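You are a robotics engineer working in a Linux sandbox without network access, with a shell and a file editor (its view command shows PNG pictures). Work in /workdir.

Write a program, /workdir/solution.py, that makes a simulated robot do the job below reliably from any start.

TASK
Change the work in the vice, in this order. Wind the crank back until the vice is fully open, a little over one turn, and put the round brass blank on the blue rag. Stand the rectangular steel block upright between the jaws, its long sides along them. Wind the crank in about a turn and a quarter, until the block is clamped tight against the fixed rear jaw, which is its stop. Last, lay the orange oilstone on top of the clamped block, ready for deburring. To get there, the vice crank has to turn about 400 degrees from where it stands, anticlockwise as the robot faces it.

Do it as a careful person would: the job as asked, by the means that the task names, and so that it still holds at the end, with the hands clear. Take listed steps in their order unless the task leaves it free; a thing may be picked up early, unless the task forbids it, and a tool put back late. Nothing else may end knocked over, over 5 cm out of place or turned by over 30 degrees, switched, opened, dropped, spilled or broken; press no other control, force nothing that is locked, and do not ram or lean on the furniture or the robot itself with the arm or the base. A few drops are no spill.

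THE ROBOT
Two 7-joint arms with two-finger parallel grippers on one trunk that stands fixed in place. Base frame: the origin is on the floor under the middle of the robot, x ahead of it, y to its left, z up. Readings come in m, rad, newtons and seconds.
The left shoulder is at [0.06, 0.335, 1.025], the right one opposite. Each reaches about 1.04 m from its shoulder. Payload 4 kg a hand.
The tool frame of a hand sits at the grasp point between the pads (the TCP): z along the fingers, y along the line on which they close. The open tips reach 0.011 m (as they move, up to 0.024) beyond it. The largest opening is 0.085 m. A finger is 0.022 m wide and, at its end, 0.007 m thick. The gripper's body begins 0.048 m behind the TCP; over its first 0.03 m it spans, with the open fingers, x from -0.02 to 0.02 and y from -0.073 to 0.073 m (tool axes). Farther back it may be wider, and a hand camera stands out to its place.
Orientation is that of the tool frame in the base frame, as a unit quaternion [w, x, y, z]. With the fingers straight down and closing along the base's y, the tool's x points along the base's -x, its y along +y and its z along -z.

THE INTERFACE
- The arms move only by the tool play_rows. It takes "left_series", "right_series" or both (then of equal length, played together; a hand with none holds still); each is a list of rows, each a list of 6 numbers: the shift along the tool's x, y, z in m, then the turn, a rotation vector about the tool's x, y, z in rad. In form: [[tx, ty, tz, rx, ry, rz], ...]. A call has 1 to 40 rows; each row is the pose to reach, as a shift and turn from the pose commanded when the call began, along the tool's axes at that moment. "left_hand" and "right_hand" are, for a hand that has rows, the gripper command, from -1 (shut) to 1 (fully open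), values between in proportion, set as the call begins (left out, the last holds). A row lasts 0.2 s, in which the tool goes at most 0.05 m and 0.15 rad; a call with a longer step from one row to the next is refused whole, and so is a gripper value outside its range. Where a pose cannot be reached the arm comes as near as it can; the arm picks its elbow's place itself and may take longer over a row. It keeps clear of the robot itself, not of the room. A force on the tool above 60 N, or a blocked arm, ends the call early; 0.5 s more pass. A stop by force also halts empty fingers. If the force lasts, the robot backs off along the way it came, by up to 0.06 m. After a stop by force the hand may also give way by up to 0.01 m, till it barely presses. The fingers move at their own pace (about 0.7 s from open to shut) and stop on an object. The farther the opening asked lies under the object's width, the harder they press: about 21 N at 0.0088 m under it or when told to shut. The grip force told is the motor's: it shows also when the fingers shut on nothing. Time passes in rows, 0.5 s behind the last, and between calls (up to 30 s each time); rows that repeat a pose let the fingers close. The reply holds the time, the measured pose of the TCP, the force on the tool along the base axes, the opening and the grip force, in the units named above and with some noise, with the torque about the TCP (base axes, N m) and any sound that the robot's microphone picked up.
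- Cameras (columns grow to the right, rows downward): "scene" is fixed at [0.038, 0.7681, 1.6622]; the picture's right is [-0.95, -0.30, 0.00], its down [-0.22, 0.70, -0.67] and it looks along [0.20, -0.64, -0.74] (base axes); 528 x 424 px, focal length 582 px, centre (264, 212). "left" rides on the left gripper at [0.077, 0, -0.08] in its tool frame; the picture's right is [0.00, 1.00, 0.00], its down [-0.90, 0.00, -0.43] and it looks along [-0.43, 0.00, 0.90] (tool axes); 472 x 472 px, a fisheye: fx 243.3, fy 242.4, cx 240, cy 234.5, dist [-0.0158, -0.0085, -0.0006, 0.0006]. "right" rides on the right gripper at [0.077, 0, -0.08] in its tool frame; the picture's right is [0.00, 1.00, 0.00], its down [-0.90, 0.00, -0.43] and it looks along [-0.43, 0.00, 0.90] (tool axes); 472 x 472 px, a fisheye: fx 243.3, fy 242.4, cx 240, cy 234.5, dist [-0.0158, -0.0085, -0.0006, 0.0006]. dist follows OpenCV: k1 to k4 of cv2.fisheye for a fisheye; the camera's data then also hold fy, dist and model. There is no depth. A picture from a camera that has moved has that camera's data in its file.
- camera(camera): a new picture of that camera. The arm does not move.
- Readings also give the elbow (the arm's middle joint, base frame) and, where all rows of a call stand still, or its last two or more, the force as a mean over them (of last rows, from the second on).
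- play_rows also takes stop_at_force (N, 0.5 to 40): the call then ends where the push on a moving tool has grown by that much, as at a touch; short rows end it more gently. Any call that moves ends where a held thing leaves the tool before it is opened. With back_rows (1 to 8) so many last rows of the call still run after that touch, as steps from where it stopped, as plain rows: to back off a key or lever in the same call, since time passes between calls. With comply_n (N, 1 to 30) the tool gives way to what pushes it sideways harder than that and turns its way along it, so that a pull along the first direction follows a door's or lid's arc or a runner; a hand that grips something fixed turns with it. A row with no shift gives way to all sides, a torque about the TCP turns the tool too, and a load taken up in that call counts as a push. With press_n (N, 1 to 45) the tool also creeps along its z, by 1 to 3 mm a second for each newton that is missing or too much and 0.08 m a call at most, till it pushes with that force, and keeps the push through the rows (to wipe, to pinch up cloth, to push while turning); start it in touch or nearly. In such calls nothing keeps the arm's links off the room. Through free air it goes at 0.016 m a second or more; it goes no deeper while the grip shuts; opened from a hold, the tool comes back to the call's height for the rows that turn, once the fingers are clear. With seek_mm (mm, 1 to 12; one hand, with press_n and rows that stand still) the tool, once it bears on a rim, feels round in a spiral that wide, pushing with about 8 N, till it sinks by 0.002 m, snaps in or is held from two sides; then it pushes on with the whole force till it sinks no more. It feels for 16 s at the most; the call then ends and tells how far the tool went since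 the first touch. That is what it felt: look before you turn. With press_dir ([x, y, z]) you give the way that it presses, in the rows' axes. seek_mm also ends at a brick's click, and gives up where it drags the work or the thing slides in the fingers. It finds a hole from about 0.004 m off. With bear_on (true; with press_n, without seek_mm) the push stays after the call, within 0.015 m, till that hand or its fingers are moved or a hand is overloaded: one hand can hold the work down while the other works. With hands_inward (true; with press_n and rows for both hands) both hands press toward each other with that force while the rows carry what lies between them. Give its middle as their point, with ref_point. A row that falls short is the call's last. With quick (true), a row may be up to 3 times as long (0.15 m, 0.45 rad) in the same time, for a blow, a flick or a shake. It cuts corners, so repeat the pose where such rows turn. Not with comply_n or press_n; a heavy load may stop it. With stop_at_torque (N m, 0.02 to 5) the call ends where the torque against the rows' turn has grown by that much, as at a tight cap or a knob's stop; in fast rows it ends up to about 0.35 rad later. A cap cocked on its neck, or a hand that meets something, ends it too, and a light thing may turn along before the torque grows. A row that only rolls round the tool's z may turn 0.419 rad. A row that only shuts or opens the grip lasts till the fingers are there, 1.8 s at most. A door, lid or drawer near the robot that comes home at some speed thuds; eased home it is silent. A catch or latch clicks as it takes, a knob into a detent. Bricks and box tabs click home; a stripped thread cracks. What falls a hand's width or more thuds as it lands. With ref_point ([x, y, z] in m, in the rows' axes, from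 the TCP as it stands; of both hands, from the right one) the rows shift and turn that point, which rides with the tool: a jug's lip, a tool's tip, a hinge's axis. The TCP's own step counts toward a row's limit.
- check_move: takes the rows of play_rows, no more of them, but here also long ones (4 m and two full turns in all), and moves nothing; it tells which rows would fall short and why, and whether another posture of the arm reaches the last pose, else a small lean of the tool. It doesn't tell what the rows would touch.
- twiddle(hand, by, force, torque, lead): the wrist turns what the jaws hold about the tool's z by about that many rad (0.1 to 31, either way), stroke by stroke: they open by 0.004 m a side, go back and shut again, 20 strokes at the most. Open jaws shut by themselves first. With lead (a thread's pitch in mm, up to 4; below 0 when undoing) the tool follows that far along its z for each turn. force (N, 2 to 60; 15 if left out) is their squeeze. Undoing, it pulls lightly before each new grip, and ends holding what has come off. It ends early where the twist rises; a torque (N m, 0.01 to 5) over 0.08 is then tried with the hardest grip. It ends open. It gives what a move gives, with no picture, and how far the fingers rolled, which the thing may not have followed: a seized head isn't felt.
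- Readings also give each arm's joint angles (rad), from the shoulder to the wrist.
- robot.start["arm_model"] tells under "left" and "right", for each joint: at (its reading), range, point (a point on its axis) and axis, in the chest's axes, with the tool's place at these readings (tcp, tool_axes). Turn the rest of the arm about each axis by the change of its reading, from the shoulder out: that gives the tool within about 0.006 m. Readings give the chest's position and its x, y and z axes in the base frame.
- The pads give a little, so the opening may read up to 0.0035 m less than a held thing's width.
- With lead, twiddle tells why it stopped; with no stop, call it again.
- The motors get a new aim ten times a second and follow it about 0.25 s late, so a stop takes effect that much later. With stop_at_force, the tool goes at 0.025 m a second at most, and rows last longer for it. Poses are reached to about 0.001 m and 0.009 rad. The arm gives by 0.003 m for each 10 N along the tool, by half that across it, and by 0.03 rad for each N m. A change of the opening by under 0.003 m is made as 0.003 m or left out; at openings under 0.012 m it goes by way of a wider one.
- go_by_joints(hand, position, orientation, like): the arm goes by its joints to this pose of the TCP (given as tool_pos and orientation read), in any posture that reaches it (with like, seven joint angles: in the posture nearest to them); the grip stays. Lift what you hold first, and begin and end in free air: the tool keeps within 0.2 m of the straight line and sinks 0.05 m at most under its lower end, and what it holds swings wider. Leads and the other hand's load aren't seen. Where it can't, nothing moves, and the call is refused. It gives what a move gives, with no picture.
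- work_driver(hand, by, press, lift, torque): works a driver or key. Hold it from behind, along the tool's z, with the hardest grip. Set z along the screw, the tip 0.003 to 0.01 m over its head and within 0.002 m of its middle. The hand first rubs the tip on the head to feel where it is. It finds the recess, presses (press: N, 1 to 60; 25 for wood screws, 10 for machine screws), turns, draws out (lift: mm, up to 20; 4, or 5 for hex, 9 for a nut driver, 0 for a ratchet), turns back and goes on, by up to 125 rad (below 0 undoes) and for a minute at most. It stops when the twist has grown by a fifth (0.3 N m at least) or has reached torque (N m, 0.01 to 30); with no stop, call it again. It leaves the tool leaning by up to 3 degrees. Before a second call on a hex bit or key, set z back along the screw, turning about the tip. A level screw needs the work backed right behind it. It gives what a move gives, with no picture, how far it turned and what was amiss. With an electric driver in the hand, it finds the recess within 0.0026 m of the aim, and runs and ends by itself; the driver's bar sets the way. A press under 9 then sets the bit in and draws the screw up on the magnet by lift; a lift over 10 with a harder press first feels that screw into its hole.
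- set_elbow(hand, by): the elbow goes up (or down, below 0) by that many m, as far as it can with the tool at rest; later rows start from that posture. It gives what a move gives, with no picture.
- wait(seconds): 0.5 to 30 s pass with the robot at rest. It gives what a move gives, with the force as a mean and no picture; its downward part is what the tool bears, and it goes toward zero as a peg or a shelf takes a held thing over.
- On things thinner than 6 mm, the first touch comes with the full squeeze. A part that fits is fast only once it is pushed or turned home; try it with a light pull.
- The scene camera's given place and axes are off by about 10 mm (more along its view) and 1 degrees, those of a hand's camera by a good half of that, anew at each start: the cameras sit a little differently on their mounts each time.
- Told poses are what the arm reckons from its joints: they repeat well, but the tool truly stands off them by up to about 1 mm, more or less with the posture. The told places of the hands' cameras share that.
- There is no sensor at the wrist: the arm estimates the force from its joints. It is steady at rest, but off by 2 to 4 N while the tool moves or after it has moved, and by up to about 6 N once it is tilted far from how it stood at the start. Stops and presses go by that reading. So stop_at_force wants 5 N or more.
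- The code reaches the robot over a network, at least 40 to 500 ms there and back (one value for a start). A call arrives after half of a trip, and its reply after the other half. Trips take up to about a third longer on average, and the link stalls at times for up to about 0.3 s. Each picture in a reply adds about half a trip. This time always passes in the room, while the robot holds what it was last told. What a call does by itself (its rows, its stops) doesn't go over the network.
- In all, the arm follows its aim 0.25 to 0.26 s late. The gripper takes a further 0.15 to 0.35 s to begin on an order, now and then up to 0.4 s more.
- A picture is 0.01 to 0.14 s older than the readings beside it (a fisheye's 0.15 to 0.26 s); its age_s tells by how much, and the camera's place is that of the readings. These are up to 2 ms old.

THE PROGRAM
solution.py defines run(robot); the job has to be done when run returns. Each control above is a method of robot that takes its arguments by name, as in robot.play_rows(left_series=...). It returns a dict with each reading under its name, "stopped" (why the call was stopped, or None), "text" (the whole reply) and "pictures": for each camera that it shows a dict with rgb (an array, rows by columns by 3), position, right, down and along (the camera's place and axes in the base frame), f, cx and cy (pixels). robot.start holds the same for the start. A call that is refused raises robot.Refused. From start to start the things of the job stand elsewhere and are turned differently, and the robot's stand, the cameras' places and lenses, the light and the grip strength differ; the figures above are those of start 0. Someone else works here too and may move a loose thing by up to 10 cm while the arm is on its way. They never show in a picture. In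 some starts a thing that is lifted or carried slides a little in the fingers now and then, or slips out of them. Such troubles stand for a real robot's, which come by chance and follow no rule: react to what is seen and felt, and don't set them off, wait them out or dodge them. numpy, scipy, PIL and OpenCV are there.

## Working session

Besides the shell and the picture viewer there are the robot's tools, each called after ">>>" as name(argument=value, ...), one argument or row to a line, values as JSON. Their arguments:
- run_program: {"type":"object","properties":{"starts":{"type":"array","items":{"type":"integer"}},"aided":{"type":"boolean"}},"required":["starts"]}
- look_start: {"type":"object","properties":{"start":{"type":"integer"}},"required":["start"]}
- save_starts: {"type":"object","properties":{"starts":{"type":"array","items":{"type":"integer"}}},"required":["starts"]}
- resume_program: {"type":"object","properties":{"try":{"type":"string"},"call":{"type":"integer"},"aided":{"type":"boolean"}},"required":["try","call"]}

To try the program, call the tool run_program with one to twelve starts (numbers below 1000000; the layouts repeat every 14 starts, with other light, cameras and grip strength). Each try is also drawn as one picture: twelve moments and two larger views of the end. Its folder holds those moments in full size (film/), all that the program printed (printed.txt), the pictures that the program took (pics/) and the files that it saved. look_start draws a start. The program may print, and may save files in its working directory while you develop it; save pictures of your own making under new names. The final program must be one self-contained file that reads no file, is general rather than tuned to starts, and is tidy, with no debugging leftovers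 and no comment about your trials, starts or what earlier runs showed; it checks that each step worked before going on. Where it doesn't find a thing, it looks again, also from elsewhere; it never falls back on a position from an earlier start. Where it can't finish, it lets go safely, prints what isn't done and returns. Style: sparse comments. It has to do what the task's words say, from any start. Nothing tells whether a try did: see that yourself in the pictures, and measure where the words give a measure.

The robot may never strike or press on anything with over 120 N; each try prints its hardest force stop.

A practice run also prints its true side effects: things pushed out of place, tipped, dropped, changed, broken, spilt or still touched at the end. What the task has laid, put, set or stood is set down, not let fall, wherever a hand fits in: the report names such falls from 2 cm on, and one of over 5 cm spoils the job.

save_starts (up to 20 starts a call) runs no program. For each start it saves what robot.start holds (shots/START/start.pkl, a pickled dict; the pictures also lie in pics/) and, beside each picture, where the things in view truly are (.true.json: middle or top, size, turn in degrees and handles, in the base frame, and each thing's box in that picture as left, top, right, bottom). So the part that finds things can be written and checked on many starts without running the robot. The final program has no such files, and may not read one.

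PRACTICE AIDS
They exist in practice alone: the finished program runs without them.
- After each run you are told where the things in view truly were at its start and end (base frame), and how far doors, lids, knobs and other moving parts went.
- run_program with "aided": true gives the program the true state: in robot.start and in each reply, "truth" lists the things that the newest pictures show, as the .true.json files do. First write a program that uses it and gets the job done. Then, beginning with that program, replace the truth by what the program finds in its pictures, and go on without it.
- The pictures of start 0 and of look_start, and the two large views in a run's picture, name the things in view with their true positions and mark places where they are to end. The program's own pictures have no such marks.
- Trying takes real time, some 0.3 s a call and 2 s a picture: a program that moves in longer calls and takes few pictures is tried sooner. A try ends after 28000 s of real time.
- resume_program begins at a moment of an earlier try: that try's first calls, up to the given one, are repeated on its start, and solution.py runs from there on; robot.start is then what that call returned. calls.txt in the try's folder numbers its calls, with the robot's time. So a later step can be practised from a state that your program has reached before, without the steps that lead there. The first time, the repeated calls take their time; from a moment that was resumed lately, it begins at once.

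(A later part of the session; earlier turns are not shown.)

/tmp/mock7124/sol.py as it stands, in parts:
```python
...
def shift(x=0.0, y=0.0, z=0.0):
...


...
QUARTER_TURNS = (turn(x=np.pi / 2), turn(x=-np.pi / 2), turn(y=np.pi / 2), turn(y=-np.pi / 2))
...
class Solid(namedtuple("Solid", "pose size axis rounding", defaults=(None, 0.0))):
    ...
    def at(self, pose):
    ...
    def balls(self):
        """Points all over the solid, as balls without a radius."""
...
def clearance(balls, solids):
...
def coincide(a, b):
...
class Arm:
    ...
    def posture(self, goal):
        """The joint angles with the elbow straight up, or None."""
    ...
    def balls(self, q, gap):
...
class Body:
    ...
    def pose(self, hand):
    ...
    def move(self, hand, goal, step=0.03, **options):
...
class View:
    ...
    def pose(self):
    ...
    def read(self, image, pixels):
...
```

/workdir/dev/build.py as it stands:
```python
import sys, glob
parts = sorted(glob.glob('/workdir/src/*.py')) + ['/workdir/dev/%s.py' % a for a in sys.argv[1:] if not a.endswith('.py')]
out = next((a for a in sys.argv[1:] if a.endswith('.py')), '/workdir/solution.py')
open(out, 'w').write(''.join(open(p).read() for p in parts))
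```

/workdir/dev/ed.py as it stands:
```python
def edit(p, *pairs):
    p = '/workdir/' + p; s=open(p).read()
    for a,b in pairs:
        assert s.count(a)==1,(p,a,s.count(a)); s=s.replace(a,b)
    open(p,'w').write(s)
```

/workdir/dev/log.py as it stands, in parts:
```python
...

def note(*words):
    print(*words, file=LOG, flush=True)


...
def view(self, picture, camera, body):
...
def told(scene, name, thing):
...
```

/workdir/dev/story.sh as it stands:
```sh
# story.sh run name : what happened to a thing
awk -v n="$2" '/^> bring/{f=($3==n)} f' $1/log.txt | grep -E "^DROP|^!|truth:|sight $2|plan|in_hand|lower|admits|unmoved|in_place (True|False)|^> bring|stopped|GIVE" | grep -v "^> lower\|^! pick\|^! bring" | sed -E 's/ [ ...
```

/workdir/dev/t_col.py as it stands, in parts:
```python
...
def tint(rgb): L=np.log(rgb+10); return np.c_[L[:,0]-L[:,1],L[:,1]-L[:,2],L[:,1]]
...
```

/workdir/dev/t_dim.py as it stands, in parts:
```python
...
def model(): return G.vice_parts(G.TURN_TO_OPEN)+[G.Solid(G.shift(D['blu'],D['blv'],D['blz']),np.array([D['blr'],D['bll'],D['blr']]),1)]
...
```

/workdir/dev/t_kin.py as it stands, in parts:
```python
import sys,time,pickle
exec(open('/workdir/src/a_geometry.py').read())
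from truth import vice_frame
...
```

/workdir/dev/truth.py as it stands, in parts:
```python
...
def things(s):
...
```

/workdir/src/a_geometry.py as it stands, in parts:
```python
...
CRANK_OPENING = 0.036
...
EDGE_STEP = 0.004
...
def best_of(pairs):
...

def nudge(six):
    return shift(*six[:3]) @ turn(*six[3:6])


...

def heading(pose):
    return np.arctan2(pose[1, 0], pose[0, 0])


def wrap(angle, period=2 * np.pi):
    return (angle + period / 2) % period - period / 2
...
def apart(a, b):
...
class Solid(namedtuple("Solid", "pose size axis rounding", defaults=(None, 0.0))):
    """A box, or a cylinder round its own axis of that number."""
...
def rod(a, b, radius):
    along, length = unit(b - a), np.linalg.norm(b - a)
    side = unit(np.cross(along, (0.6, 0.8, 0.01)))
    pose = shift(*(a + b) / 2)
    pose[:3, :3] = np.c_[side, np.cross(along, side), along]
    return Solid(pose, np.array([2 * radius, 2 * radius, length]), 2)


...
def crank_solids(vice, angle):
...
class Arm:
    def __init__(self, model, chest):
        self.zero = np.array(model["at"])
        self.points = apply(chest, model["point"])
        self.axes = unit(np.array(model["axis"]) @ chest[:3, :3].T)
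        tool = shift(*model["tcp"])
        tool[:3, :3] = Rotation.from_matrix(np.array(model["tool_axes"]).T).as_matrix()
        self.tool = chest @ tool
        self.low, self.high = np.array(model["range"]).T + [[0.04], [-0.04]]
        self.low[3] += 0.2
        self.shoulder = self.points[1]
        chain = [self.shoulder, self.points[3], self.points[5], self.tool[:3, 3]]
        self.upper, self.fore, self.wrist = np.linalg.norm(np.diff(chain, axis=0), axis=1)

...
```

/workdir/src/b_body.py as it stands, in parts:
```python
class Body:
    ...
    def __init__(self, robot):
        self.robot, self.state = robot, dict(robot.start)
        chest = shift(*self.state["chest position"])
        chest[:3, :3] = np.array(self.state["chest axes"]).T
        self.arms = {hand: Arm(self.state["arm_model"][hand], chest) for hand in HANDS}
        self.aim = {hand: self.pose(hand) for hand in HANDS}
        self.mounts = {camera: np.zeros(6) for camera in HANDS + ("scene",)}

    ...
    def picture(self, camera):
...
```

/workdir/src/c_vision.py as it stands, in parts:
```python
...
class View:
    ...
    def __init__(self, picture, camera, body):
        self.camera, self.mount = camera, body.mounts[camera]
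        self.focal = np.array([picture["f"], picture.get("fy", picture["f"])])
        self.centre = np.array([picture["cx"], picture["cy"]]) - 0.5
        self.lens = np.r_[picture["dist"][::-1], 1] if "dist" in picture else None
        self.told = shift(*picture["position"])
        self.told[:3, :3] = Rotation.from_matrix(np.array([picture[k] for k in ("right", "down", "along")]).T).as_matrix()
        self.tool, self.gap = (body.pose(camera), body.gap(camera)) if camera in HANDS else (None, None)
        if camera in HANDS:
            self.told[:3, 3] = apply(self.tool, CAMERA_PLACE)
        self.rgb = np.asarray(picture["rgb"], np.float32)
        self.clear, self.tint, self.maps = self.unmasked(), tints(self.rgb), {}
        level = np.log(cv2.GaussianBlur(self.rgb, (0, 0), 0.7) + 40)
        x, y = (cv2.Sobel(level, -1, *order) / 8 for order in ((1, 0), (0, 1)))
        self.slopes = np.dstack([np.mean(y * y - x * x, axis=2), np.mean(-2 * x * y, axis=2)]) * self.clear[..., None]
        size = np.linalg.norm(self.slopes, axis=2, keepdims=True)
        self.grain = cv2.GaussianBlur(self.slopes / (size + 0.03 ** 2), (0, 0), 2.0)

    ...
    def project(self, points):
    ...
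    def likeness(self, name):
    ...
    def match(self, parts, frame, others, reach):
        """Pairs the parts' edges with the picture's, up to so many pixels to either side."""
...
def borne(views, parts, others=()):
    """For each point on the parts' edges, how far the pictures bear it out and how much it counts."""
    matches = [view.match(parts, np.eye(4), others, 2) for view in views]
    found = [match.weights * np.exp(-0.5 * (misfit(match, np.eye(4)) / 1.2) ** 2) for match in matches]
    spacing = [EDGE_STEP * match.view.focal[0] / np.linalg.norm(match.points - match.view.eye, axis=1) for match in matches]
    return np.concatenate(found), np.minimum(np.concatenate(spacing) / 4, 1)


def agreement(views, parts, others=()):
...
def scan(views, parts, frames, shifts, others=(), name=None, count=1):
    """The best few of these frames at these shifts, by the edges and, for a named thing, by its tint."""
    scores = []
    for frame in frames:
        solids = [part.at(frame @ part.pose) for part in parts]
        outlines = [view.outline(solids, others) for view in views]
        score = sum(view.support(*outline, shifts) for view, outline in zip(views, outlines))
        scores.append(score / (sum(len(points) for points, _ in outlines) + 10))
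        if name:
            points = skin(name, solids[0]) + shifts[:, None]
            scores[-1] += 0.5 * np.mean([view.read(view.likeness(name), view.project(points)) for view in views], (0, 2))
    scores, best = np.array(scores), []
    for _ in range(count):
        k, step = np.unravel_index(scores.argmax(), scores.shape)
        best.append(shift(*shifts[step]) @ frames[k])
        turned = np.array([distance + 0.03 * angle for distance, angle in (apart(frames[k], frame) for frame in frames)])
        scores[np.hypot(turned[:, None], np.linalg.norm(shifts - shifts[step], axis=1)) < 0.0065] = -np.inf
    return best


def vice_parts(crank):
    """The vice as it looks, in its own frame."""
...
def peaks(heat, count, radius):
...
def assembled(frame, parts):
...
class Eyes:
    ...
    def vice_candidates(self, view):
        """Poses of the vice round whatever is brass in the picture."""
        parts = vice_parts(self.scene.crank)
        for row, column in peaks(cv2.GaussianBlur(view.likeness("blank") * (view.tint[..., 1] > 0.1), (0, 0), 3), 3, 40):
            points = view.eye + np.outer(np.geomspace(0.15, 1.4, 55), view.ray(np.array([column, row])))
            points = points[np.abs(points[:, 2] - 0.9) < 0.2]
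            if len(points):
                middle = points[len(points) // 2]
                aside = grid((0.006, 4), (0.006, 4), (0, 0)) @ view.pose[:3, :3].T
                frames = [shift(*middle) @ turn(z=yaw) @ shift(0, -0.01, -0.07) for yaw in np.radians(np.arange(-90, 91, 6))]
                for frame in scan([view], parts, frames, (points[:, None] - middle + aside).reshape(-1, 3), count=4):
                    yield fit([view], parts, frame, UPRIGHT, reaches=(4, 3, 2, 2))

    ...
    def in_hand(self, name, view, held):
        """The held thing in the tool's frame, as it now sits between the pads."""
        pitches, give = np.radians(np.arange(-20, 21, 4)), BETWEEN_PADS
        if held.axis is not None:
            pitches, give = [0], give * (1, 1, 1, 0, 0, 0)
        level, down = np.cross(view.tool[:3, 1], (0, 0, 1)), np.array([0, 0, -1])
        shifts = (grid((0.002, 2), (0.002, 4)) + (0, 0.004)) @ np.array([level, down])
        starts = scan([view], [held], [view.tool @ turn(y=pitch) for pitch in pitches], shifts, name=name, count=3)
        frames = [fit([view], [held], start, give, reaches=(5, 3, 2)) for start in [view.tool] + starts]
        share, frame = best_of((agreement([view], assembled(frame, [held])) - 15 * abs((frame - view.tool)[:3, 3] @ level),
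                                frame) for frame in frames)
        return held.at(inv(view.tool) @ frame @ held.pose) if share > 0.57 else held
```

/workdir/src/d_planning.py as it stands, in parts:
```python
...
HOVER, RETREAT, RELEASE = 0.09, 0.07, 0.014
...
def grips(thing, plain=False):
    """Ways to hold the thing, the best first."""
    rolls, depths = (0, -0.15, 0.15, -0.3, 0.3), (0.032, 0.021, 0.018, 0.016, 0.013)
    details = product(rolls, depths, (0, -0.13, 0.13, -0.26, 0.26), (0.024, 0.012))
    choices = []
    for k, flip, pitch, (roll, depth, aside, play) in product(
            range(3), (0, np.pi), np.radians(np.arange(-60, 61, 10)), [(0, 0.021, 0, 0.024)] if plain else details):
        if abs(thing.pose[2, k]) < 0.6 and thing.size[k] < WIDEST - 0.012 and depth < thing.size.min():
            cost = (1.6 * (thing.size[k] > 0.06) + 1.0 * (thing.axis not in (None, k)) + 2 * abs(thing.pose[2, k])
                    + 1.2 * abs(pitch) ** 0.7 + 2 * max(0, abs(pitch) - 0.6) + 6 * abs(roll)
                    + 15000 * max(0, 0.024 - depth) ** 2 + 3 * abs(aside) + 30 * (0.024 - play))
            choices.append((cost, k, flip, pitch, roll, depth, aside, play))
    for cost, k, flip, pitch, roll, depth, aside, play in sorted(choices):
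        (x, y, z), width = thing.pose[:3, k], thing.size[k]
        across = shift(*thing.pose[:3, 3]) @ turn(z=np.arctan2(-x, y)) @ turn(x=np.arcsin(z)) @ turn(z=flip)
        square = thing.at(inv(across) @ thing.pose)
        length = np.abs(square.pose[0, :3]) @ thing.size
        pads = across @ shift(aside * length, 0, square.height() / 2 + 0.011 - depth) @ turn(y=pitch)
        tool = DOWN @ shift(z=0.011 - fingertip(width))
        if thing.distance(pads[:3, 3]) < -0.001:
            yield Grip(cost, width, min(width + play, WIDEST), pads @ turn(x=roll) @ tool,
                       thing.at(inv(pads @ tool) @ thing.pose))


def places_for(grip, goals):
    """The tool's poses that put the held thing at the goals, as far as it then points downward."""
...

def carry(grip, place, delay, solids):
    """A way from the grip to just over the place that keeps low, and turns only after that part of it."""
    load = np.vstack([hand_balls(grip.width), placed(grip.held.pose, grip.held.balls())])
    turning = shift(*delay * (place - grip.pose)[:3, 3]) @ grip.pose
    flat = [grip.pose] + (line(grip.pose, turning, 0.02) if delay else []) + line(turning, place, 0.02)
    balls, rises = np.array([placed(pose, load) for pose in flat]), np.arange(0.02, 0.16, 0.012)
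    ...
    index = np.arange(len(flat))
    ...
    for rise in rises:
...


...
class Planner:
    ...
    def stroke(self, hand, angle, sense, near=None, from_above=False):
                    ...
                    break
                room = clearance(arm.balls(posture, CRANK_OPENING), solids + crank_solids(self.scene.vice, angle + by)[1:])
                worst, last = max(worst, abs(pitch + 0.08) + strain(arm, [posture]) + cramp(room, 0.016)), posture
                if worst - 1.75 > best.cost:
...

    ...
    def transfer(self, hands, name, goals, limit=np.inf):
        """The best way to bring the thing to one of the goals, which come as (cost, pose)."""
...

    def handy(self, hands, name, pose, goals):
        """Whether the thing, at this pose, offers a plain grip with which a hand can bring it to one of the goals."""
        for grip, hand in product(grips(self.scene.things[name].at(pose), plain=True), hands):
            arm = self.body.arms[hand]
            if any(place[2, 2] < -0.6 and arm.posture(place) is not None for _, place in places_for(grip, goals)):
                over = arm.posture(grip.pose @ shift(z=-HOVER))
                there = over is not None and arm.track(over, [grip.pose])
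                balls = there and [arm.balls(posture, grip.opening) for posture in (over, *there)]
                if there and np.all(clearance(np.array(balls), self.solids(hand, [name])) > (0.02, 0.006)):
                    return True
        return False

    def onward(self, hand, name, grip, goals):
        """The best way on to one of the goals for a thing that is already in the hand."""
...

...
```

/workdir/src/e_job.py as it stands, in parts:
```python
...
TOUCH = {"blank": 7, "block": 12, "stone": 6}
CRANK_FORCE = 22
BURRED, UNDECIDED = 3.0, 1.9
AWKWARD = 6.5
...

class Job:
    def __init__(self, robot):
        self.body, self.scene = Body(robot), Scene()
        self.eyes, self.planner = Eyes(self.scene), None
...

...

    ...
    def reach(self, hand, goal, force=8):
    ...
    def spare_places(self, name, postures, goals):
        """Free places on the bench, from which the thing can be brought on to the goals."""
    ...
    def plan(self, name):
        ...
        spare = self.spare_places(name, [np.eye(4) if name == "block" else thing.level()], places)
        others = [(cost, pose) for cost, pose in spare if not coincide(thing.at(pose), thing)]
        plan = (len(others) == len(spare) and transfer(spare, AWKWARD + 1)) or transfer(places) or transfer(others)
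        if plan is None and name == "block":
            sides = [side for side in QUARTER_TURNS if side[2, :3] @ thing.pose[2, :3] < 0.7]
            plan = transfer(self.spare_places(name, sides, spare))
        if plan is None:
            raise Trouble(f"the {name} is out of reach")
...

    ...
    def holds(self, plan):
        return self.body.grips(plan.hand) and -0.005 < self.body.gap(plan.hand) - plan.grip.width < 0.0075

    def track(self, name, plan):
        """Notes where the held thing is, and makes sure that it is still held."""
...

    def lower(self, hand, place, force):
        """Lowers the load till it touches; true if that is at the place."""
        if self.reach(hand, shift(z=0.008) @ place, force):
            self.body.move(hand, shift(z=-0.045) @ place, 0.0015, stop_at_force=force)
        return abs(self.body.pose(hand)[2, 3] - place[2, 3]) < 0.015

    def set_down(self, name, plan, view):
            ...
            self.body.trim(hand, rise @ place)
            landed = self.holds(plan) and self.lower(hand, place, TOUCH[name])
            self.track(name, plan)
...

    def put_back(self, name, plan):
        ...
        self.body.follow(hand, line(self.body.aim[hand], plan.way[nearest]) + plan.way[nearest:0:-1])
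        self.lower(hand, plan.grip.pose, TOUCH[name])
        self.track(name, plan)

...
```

```bash
cd /workdir/dev && export OMP_NUM_THREADS=1 OPENBLAS_NUM_THREADS=1 && python3 - <<'EOF'
from ed import edit
p='/workdir/src/d_planning.py'; s=open(p).read()
a=s.index('    def handy(self'); b=s.index('    def onward(self')
s=s[:a]+'''    def handy(self, hands, name, pose, goals):
        """Whether the thing, at this pose, offers a plain grip with which a hand can bring it to one of the goals."""
        solids = {hand: self.solids(hand, [name]) for hand in hands}
        for grip, hand in product(grips(self.scene.things[name].at(pose), plain=True), hands):
            roomy = partial(reaches, self.body.arms[hand], grip.width + RELEASE, solids[hand])
            places = [place for _, place in places_for(grip, goals) if place[2, 2] < -0.6]
            if places and roomy(grip.pose) and any(map(roomy, places)):
                return True
        return False

'''+s[b:]
open(p,'w').write(s)
edit('src/d_planning.py',
('[(0, 0.021, 0, 0.024)] if plain','[(0, 0.016, 0, 0.024)] if plain'),
('''def carry(grip, place''','''def reaches(arm, gap, solids, pose):
    """Whether the hand can come down to this pose with room to spare."""
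    over = arm.posture(pose @ shift(z=-HOVER))
    there = over is not None and arm.track(over, [pose])
    return bool(there) and all(clearance(np.array([arm.balls(q, gap) for q in (over, *there)]), solids) > (0.02, 0.003))


def carry(grip, place'''))
edit('src/e_job.py',
('''        others = [(cost, pose) for cost, pose in spare if not coincide(thing.at(pose), thing)]
        plan = (len(others) == len(spare) and transfer(spare, AWKWARD + 1)) or transfer(places) or transfer(others)
        if plan is None and name == "block":
            sides = [side for side in QUARTER_TURNS if side[2, :3] @ thing.pose[2, :3] < 0.7]
            plan = transfer(self.spare_places(name, sides, spare))
''','''        others = elsewhere(thing, spare)
        plan = (len(others) == len(spare) and transfer(spare, AWKWARD + 1)) or transfer(places) or transfer(others)
        if plan is None and name == "block":
            plan = transfer(elsewhere(thing, self.spare_places(name, QUARTER_TURNS, spare)))
'''),
('''

class Job:''','''

def elsewhere(thing, places):
    return [(cost, pose) for cost, pose in places if not coincide(thing.at(pose), thing)]


class Job:'''),
('< 0.0075','< 0.0095'),
('''    def lower(self, hand, place, force):
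        """Lowers the load till it touches; true if that is at the place."""
        if self.reach(hand, shift(z=0.008) @ place, force):
            self.body.move(hand, shift(z=-0.045) @ place, 0.0015, stop_at_force=force)
        return abs(self.body.pose(hand)[2, 3] - place[2, 3]) < 0.015
''','''    def lower(self, hand, name, place):
        """Lowers the load till it touches; true if that is at the place, even if it has slid down in the fingers."""
        if self.reach(hand, shift(z=0.008) @ place, TOUCH[name]):
            self.body.move(hand, shift(z=-0.045) @ place, 0.0015, stop_at_force=TOUCH[name])
        return -0.015 < self.body.pose(hand)[2, 3] - place[2, 3] < SLIDE[name]
'''),
('self.lower(hand, place, TOUCH[name])','self.lower(hand, name, place)'),
('self.lower(hand, plan.grip.pose, TOUCH[name])','self.lower(hand, name, plan.grip.pose)'),
('''CRANK_FORCE = 22''','''SLIDE = {"blank": 0.04, "block": 0.022, "stone": 0.03}
CRANK_FORCE = 22'''))
EOF
(timeout 570 python3 tumble.py block 0 2 6 8 10 12 16 18 20 22 > /tmp/m1.txt 2>&1 & timeout 570 python3 tumble.py block 1 3 5 7 11 13 15 17 21 23 > /tmp/m2.txt 2>&1; wait); cat /tmp/m1.txt /tmp/m2.txt | sort -n | cut -c1-160
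```

```text
0 L0 50s down 144 -26 -165 3 ok
1 L1 25s side 104 185 -128 2 ok
2 L2 30s end 150 64 -126 2 ok
3 L3 23s side 126 -81 -24 2 ok
5 L5 40s down 260 92 -96 3 ok
6 L6 44s side 60 196 48 2 ok
7 L7 34s end -58 145 107 2 ok
8 L8 31s side 45 196 -65 2 ok
10 L10 52s down 124 124 118 3 ok
11 L11 18s side 139 4 4 2 ok
12 L12 42s end 20 183 -112 2 ok
13 L13 49s side 136 -109 148 3 ok
15 L1 46s down 170 -3 -15 3 ok
16 L2 67s side 255 96 -121 3 ok
17 L3 35s end -33 199 120 2 ok
18 L4 29s side -34 191 23 2 ok
20 L6 54s down -28 196 70 3 ok
21 L7 53s side 190 78 76 3 ok
22 L8 33s end 149 32 176 2 ok
23 L9 41s side 162 89 -134 2 ok
```

```bash
cd /workdir && for r in 017_start53 016_start46 017_start56 017_start55; do echo $r; awk '/^> clamp/{f=1} /^> bring stone/{f=0} f' runs/$r/log.txt | grep -E "stop_at_force|angle|hand'" | tail -9 | sed -E 's/ p \[[^]]*\]//; s/stopped in row/STOP/' | cut -c1-170; done; grep -h "vice crank turns" -r runs/01[3-7]*/printed.txt 2>/dev/null | head -2
```

```text
017_start53
286 657.5  {'left': 1, 'left_hand': -0.15} F [0.8, -0.8, 0.3] gap 0.036 0.0 crank 450.6  
   angle 459.7 tool z [-0.2   0.07 -0.98]
288 660.7  {'left': 1, 'left_hand': -1.0} F [-0.5, -8.5, 0.5] gap 0.0192 23.0 crank 450.6  
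289 662.3  {'left': 5, 'stop_at_force': 22} F [-1.0, -3.0, 15.7] gap 0.0192 22.9 crank 451.7  
290 663.9  {'left': 1, 'left_hand': -0.15} F [-0.4, -0.4, 0.2] gap 0.036 0.0 crank 451.7  
   angle 462.2 tool z [-0.19 -0.24 -0.95]
293 669.4 go_by_joints {'hand': 'left'} F [-0.9, 0.1, -1.6] gap 0.036 0.0 crank 451.7  
294 671.8 go_by_joints {'hand': 'left'} F [0.8, -1.1, -0.9] gap 0.036 0.1 crank 451.7  
295 673.2  {'left': 1, 'left_hand': 1.0} F [0.8, -0.8, -0.8] gap 0.0852 0.1 crank 451.7  
016_start46
513 1475.4  {'left': 1, 'left_hand': -0.15} F [0.8, -0.4, 1.0] gap 0.036 0.1 crank 454.1  
   angle 456.2 tool z [ 0.08  0.24 -0.97]
515 1479.2  {'left': 1, 'left_hand': -1.0} F [0.1, -0.8, 1.0] gap 0.0192 33.5 crank 454.1  
516 1481.0  {'left': 5, 'stop_at_force': 22} F [-3.5, 1.1, 22.4] gap 0.0192 33.1 crank 454.2  
517 1482.8  {'left': 1, 'left_hand': -0.15} F [-0.4, 0.3, 1.1] gap 0.036 0.1 crank 454.2  
   angle 457.6 tool z [ 0.07 -0.19 -0.98]
520 1487.5 go_by_joints {'hand': 'left'} F [1.1, -0.4, -0.7] gap 0.036 0.1 crank 454.2  
521 1490.1 go_by_joints {'hand': 'left'} F [-1.2, 0.6, 0.6] gap 0.036 0.1 crank 454.2  
522 1492.0  {'left': 1, 'left_hand': 1.0} F [-0.9, 0.3, 1.2] gap 0.0853 0.0 crank 454.2  
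017_start56
   angle 457.5 tool z [-0.06  0.11 -0.99]
351 939.5  {'right': 1, 'right_hand': -1.0} F [1.1, 0.4, 0.9] gap 0.0195 30.9 crank 456.8  
352 941.4  {'right': 5, 'stop_at_force': 22} F [1.5, 1.1, 1.4] gap 0.0191 30.7 crank 459.0 STOP 5 (right hand): the force on the tool changed by as muc 
353 942.8  {'right': 1, 'right_hand': -0.15} F [1.4, 0.7, 0.7] gap 0.0359 0.0 crank 458.9  
   angle 459.6 tool z [-0.05 -0.42 -0.91]
356 948.4 go_by_joints {'hand': 'right'} F [1.3, -0.4, 2.3] gap 0.0359 0.0 crank 458.9  
357 950.5 go_by_joints {'hand': 'right'} F [-0.5, -0.4, 1.3] gap 0.0359 0.1 crank 458.9  
358 952.6 go_by_joints {'hand': 'right'} F [0.0, -0.1, 2.5] gap 0.0359 0.1 crank 458.9  
359 954.3  {'right': 1, 'right_hand': 1.0} F [-0.2, -0.3, 2.2] gap 0.0846 0.0 crank 458.9  
017_start55
370 1015.2  {'right': 1, 'right_hand': -0.15} F [-0.6, -1.3, 0.3] gap 0.0359 0.1 crank 459.5  
   angle 462.5 tool z [ 0.08 -0.36 -0.93]
372 1018.0  {'right': 1, 'right_hand': -1.0} F [-3.2, -4.3, 4.8] gap 0.0195 37.9 crank 459.5  
373 1019.7  {'right': 5, 'stop_at_force': 22} F [0.2, -0.5, -0.4] gap 0.0191 37.6 crank 459.8 STOP 5 (right hand): the force on the tool changed by as muc 
374 1021.0  {'right': 1, 'right_hand': -0.15} F [0.5, -0.5, -0.5] gap 0.0359 0.0 crank 459.8  
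   angle 462.6 tool z [ 0.08 -0.4  -0.91]
377 1025.9 go_by_joints {'hand': 'right'} F [-1.3, 0.8, -0.4] gap 0.0359 0.0 crank 459.8  
378 1028.8 go_by_joints {'hand': 'right'} F [-1.9, 0.0, -1.2] gap 0.0359 0.0 crank 459.8  
379 1030.4  {'right': 1, 'right_hand': 1.0} F [-1.6, -0.3, -1.3] gap 0.085 0.1 crank 459.8  
```

```bash
cd /workdir && python3 dev/build.py && awk 'length>120{print FILENAME":"FNR": "length}' src/*.py; python3 -m pyflakes solution.py 2>&1 | head; python3 - <<'EOF'
import ast,re
s=open('/workdir/solution.py').read(); t=ast.parse(s)
names=set()
for n in ast.walk(t):
    if isinstance(n,(ast.FunctionDef,ast.ClassDef)): names.add(n.name)
for n in t.body:
    if isinstance(n,ast.Assign):
        for x in ast.walk(n.targets[0]):
            if isinstance(x,ast.Name): names.add(x.id)
print([n for n in names if len(re.findall(r'\b'+n+r'\b',s))<2]); print(len(s.split('\n')))
EOF
grep -n "#" solution.py | cut -c1-140
```

```text
src/c_vision.py:47: 122
src/c_vision.py:198: 124
src/c_vision.py:227: 121
src/c_vision.py:232: 121
src/c_vision.py:313: 121
src/c_vision.py:319: 125
src/c_vision.py:514: 123
src/d_planning.py:227: 123
python3.13: No module named pyflakes
['heading']
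1698
39:# Boxes as (low corner, high corner) in the vice's frame.
42:    ((0.160, 0.148, 0.0), (0.400, 0.392, 0.065)),      # cleaner: base and controls
43:    ((0.185, 0.150, 0.0), (0.400, 0.390, 0.175)),      # cleaner: tank
44:    ((0.200, 0.215, 0.0), (0.230, 0.325, 0.215)),      # cleaner: handle
45:    ((-0.035, 0.460, 0.0), (0.200, 0.660, 0.380)),     # height gauge
46:    ((0.355, -0.095, 0.405), (0.500, 0.365, 0.620)),   # control panel over the bench
47:    ((0.342, -0.065, 0.445), (0.360, 0.345, 0.505)),   # its buttons
48:    ((0.318, -0.060, 0.448), (0.360, -0.008, 0.500)),  # its emergency stop
49:    ((0.485, -0.170, -0.800), (1.200, 1.200, 1.000)),  # the machine behind the bench
50:    ((-2.000, -1.200, -0.800), (1.200, -1.060, 1.000)),  # the side wall
456:# How far a fit may shift a frame along its axes and turn it about them.
464:# Tints as log(red / green) and log(green / blue), with their spread; all but the wood's are relative to it.
748:    # The vice
809:    # The bench
833:    # Loose things
1301:    # Moving about
1331:    # Looking
1431:    # The crank
1504:    # Loose things
```

```bash
cd /workdir/dev && python3 - <<'EOF'
from ed import edit
edit('src/a_geometry.py',('''def heading(pose):
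    return np.arctan2(pose[1, 0], pose[0, 0])


''',''))
s=open('log.py').read()
s=s.replace('''def note(*words):''','''def heading(pose):
    return np.arctan2(pose[1, 0], pose[0, 0])


def note(*words):''',1); open('log.py','w').write(s)
edit('src/c_vision.py',
('''        self.told = shift(*picture["position"])
        self.told[:3, :3] = Rotation.from_matrix(np.array([picture[k] for k in ("right", "down", "along")]).T).as_matrix()
''','''        self.told = framed(picture["position"], [picture[axis] for axis in ("right", "down", "along")])
'''),
('''    spacing = [EDGE_STEP * match.view.focal[0] / np.linalg.norm(match.points - match.view.eye, axis=1) for match in matches]
    return np.concatenate(found), np.minimum(np.concatenate(spacing) / 4, 1)
''','''    scale = [match.view.focal[0] / np.linalg.norm(match.points - match.view.eye, axis=1) for match in matches]
    return np.concatenate(found), np.minimum(np.concatenate(scale) * EDGE_STEP / 4, 1)
'''),
('''            scores[-1] += 0.5 * np.mean([view.read(view.likeness(name), view.project(points)) for view in views], (0, 2))
''','''            alike = [view.read(view.likeness(name), view.project(points)) for view in views]
            scores[-1] += 0.5 * np.mean(alike, axis=(0, 2))
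'''),
('''        turned = np.array([distance + 0.03 * angle for distance, angle in (apart(frames[k], frame) for frame in frames)])
''','''        turned = np.array([apart(frames[k], frame) for frame in frames]) @ (1, 0.03)
'''),
('''        parts = vice_parts(self.scene.crank)
        for row, column in peaks(cv2.GaussianBlur(view.likeness("blank") * (view.tint[..., 1] > 0.1), (0, 0), 3), 3, 40):
''','''        parts, yaws = vice_parts(self.scene.crank), np.radians(np.arange(-90, 91, 6))
        brass = view.likeness("blank") * (view.tint[..., 1] > 0.1)
        for row, column in peaks(cv2.GaussianBlur(brass, (0, 0), 3), 3, 40):
'''),
('''shift(0, -0.01, -0.07) for yaw in np.radians(np.arange(-90, 91, 6))]''','''shift(0, -0.01, -0.07) for yaw in yaws]'''),
('''        share, frame = best_of((agreement([view], assembled(frame, [held])) - 15 * abs((frame - view.tool)[:3, 3] @ level),
                                frame) for frame in frames)
''','''        shares = [agreement([view], assembled(frame, [held])) - 15 * abs((frame - view.tool)[:3, 3] @ level)
                  for frame in frames]
        share, frame = best_of(zip(shares, frames))
'''))
edit('src/a_geometry.py',
('''def nudge(six):''','''def framed(position, axes):
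    pose = shift(*position)
    pose[:3, :3] = Rotation.from_matrix(np.transpose(axes)).as_matrix()
    return pose


def nudge(six):'''),
('''        tool = shift(*model["tcp"])
        tool[:3, :3] = Rotation.from_matrix(np.array(model["tool_axes"]).T).as_matrix()
        self.tool = chest @ tool
''','''        self.tool = chest @ framed(model["tcp"], model["tool_axes"])
'''),
('''    pose = shift(*(a + b) / 2)
    pose[:3, :3] = np.c_[side, np.cross(along, side), along]
    return Solid(pose, np.array([2 * radius, 2 * radius, length]), 2)
''','''    pose = framed((a + b) / 2, (side, np.cross(along, side), along))
    return Solid(pose, np.array([2 * radius, 2 * radius, length]), 2)
'''))
edit('src/b_body.py',
('''        chest = shift(*self.state["chest position"])
        chest[:3, :3] = np.array(self.state["chest axes"]).T
''','''        chest = framed(self.state["chest position"], self.state["chest axes"])
'''))
edit('src/d_planning.py',
('''                room = clearance(arm.balls(posture, CRANK_OPENING), solids + crank_solids(self.scene.vice, angle + by)[1:])
''','''                lever = crank_solids(self.scene.vice, angle + by)[1:]
                room = clearance(arm.balls(posture, CRANK_OPENING), solids + lever)
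'''))
EOF
cd .. && awk 'length>120{print FILENAME":"FNR": "length}' src/*.py; export OMP_NUM_THREADS=1 OPENBLAS_NUM_THREADS=1; cd dev; python3 mock.py 3 10 | cut -c1-200 & python3 t_lean.py /tmp/a.png 016_start45:stone:42,43,44; wait; cd ..; cp -r src old/src_v3; python3 dev/build.py; md5sum solution.py
```

```text
016_start45 stone err [-0.2 -0.4  0.1] tilt 0 true 0 m 146 e 0.74 t 0.94 2+5s
Done.
== 3 18s right 0.05 0.074 [0. 0.] dz 0.0096 way 17 co | right 0.04 0.064 [0. 0.] dz 0.0352 way 26 co | right 0.028 0.052 [22. 20.] dz 0.0195 way 40 |
Done.
== 10 18s right 0.05 0.074 [0. 0.] dz 0.0096 way 17 co | right 0.07 0.085 [10. 10.] dz 0.0146 way 16 | right 0.028 0.052 [20. 20.] dz 0.0177 way 41 |
06c6a70288c1b4e968f2ba7c11d5ebe9  solution.py
```

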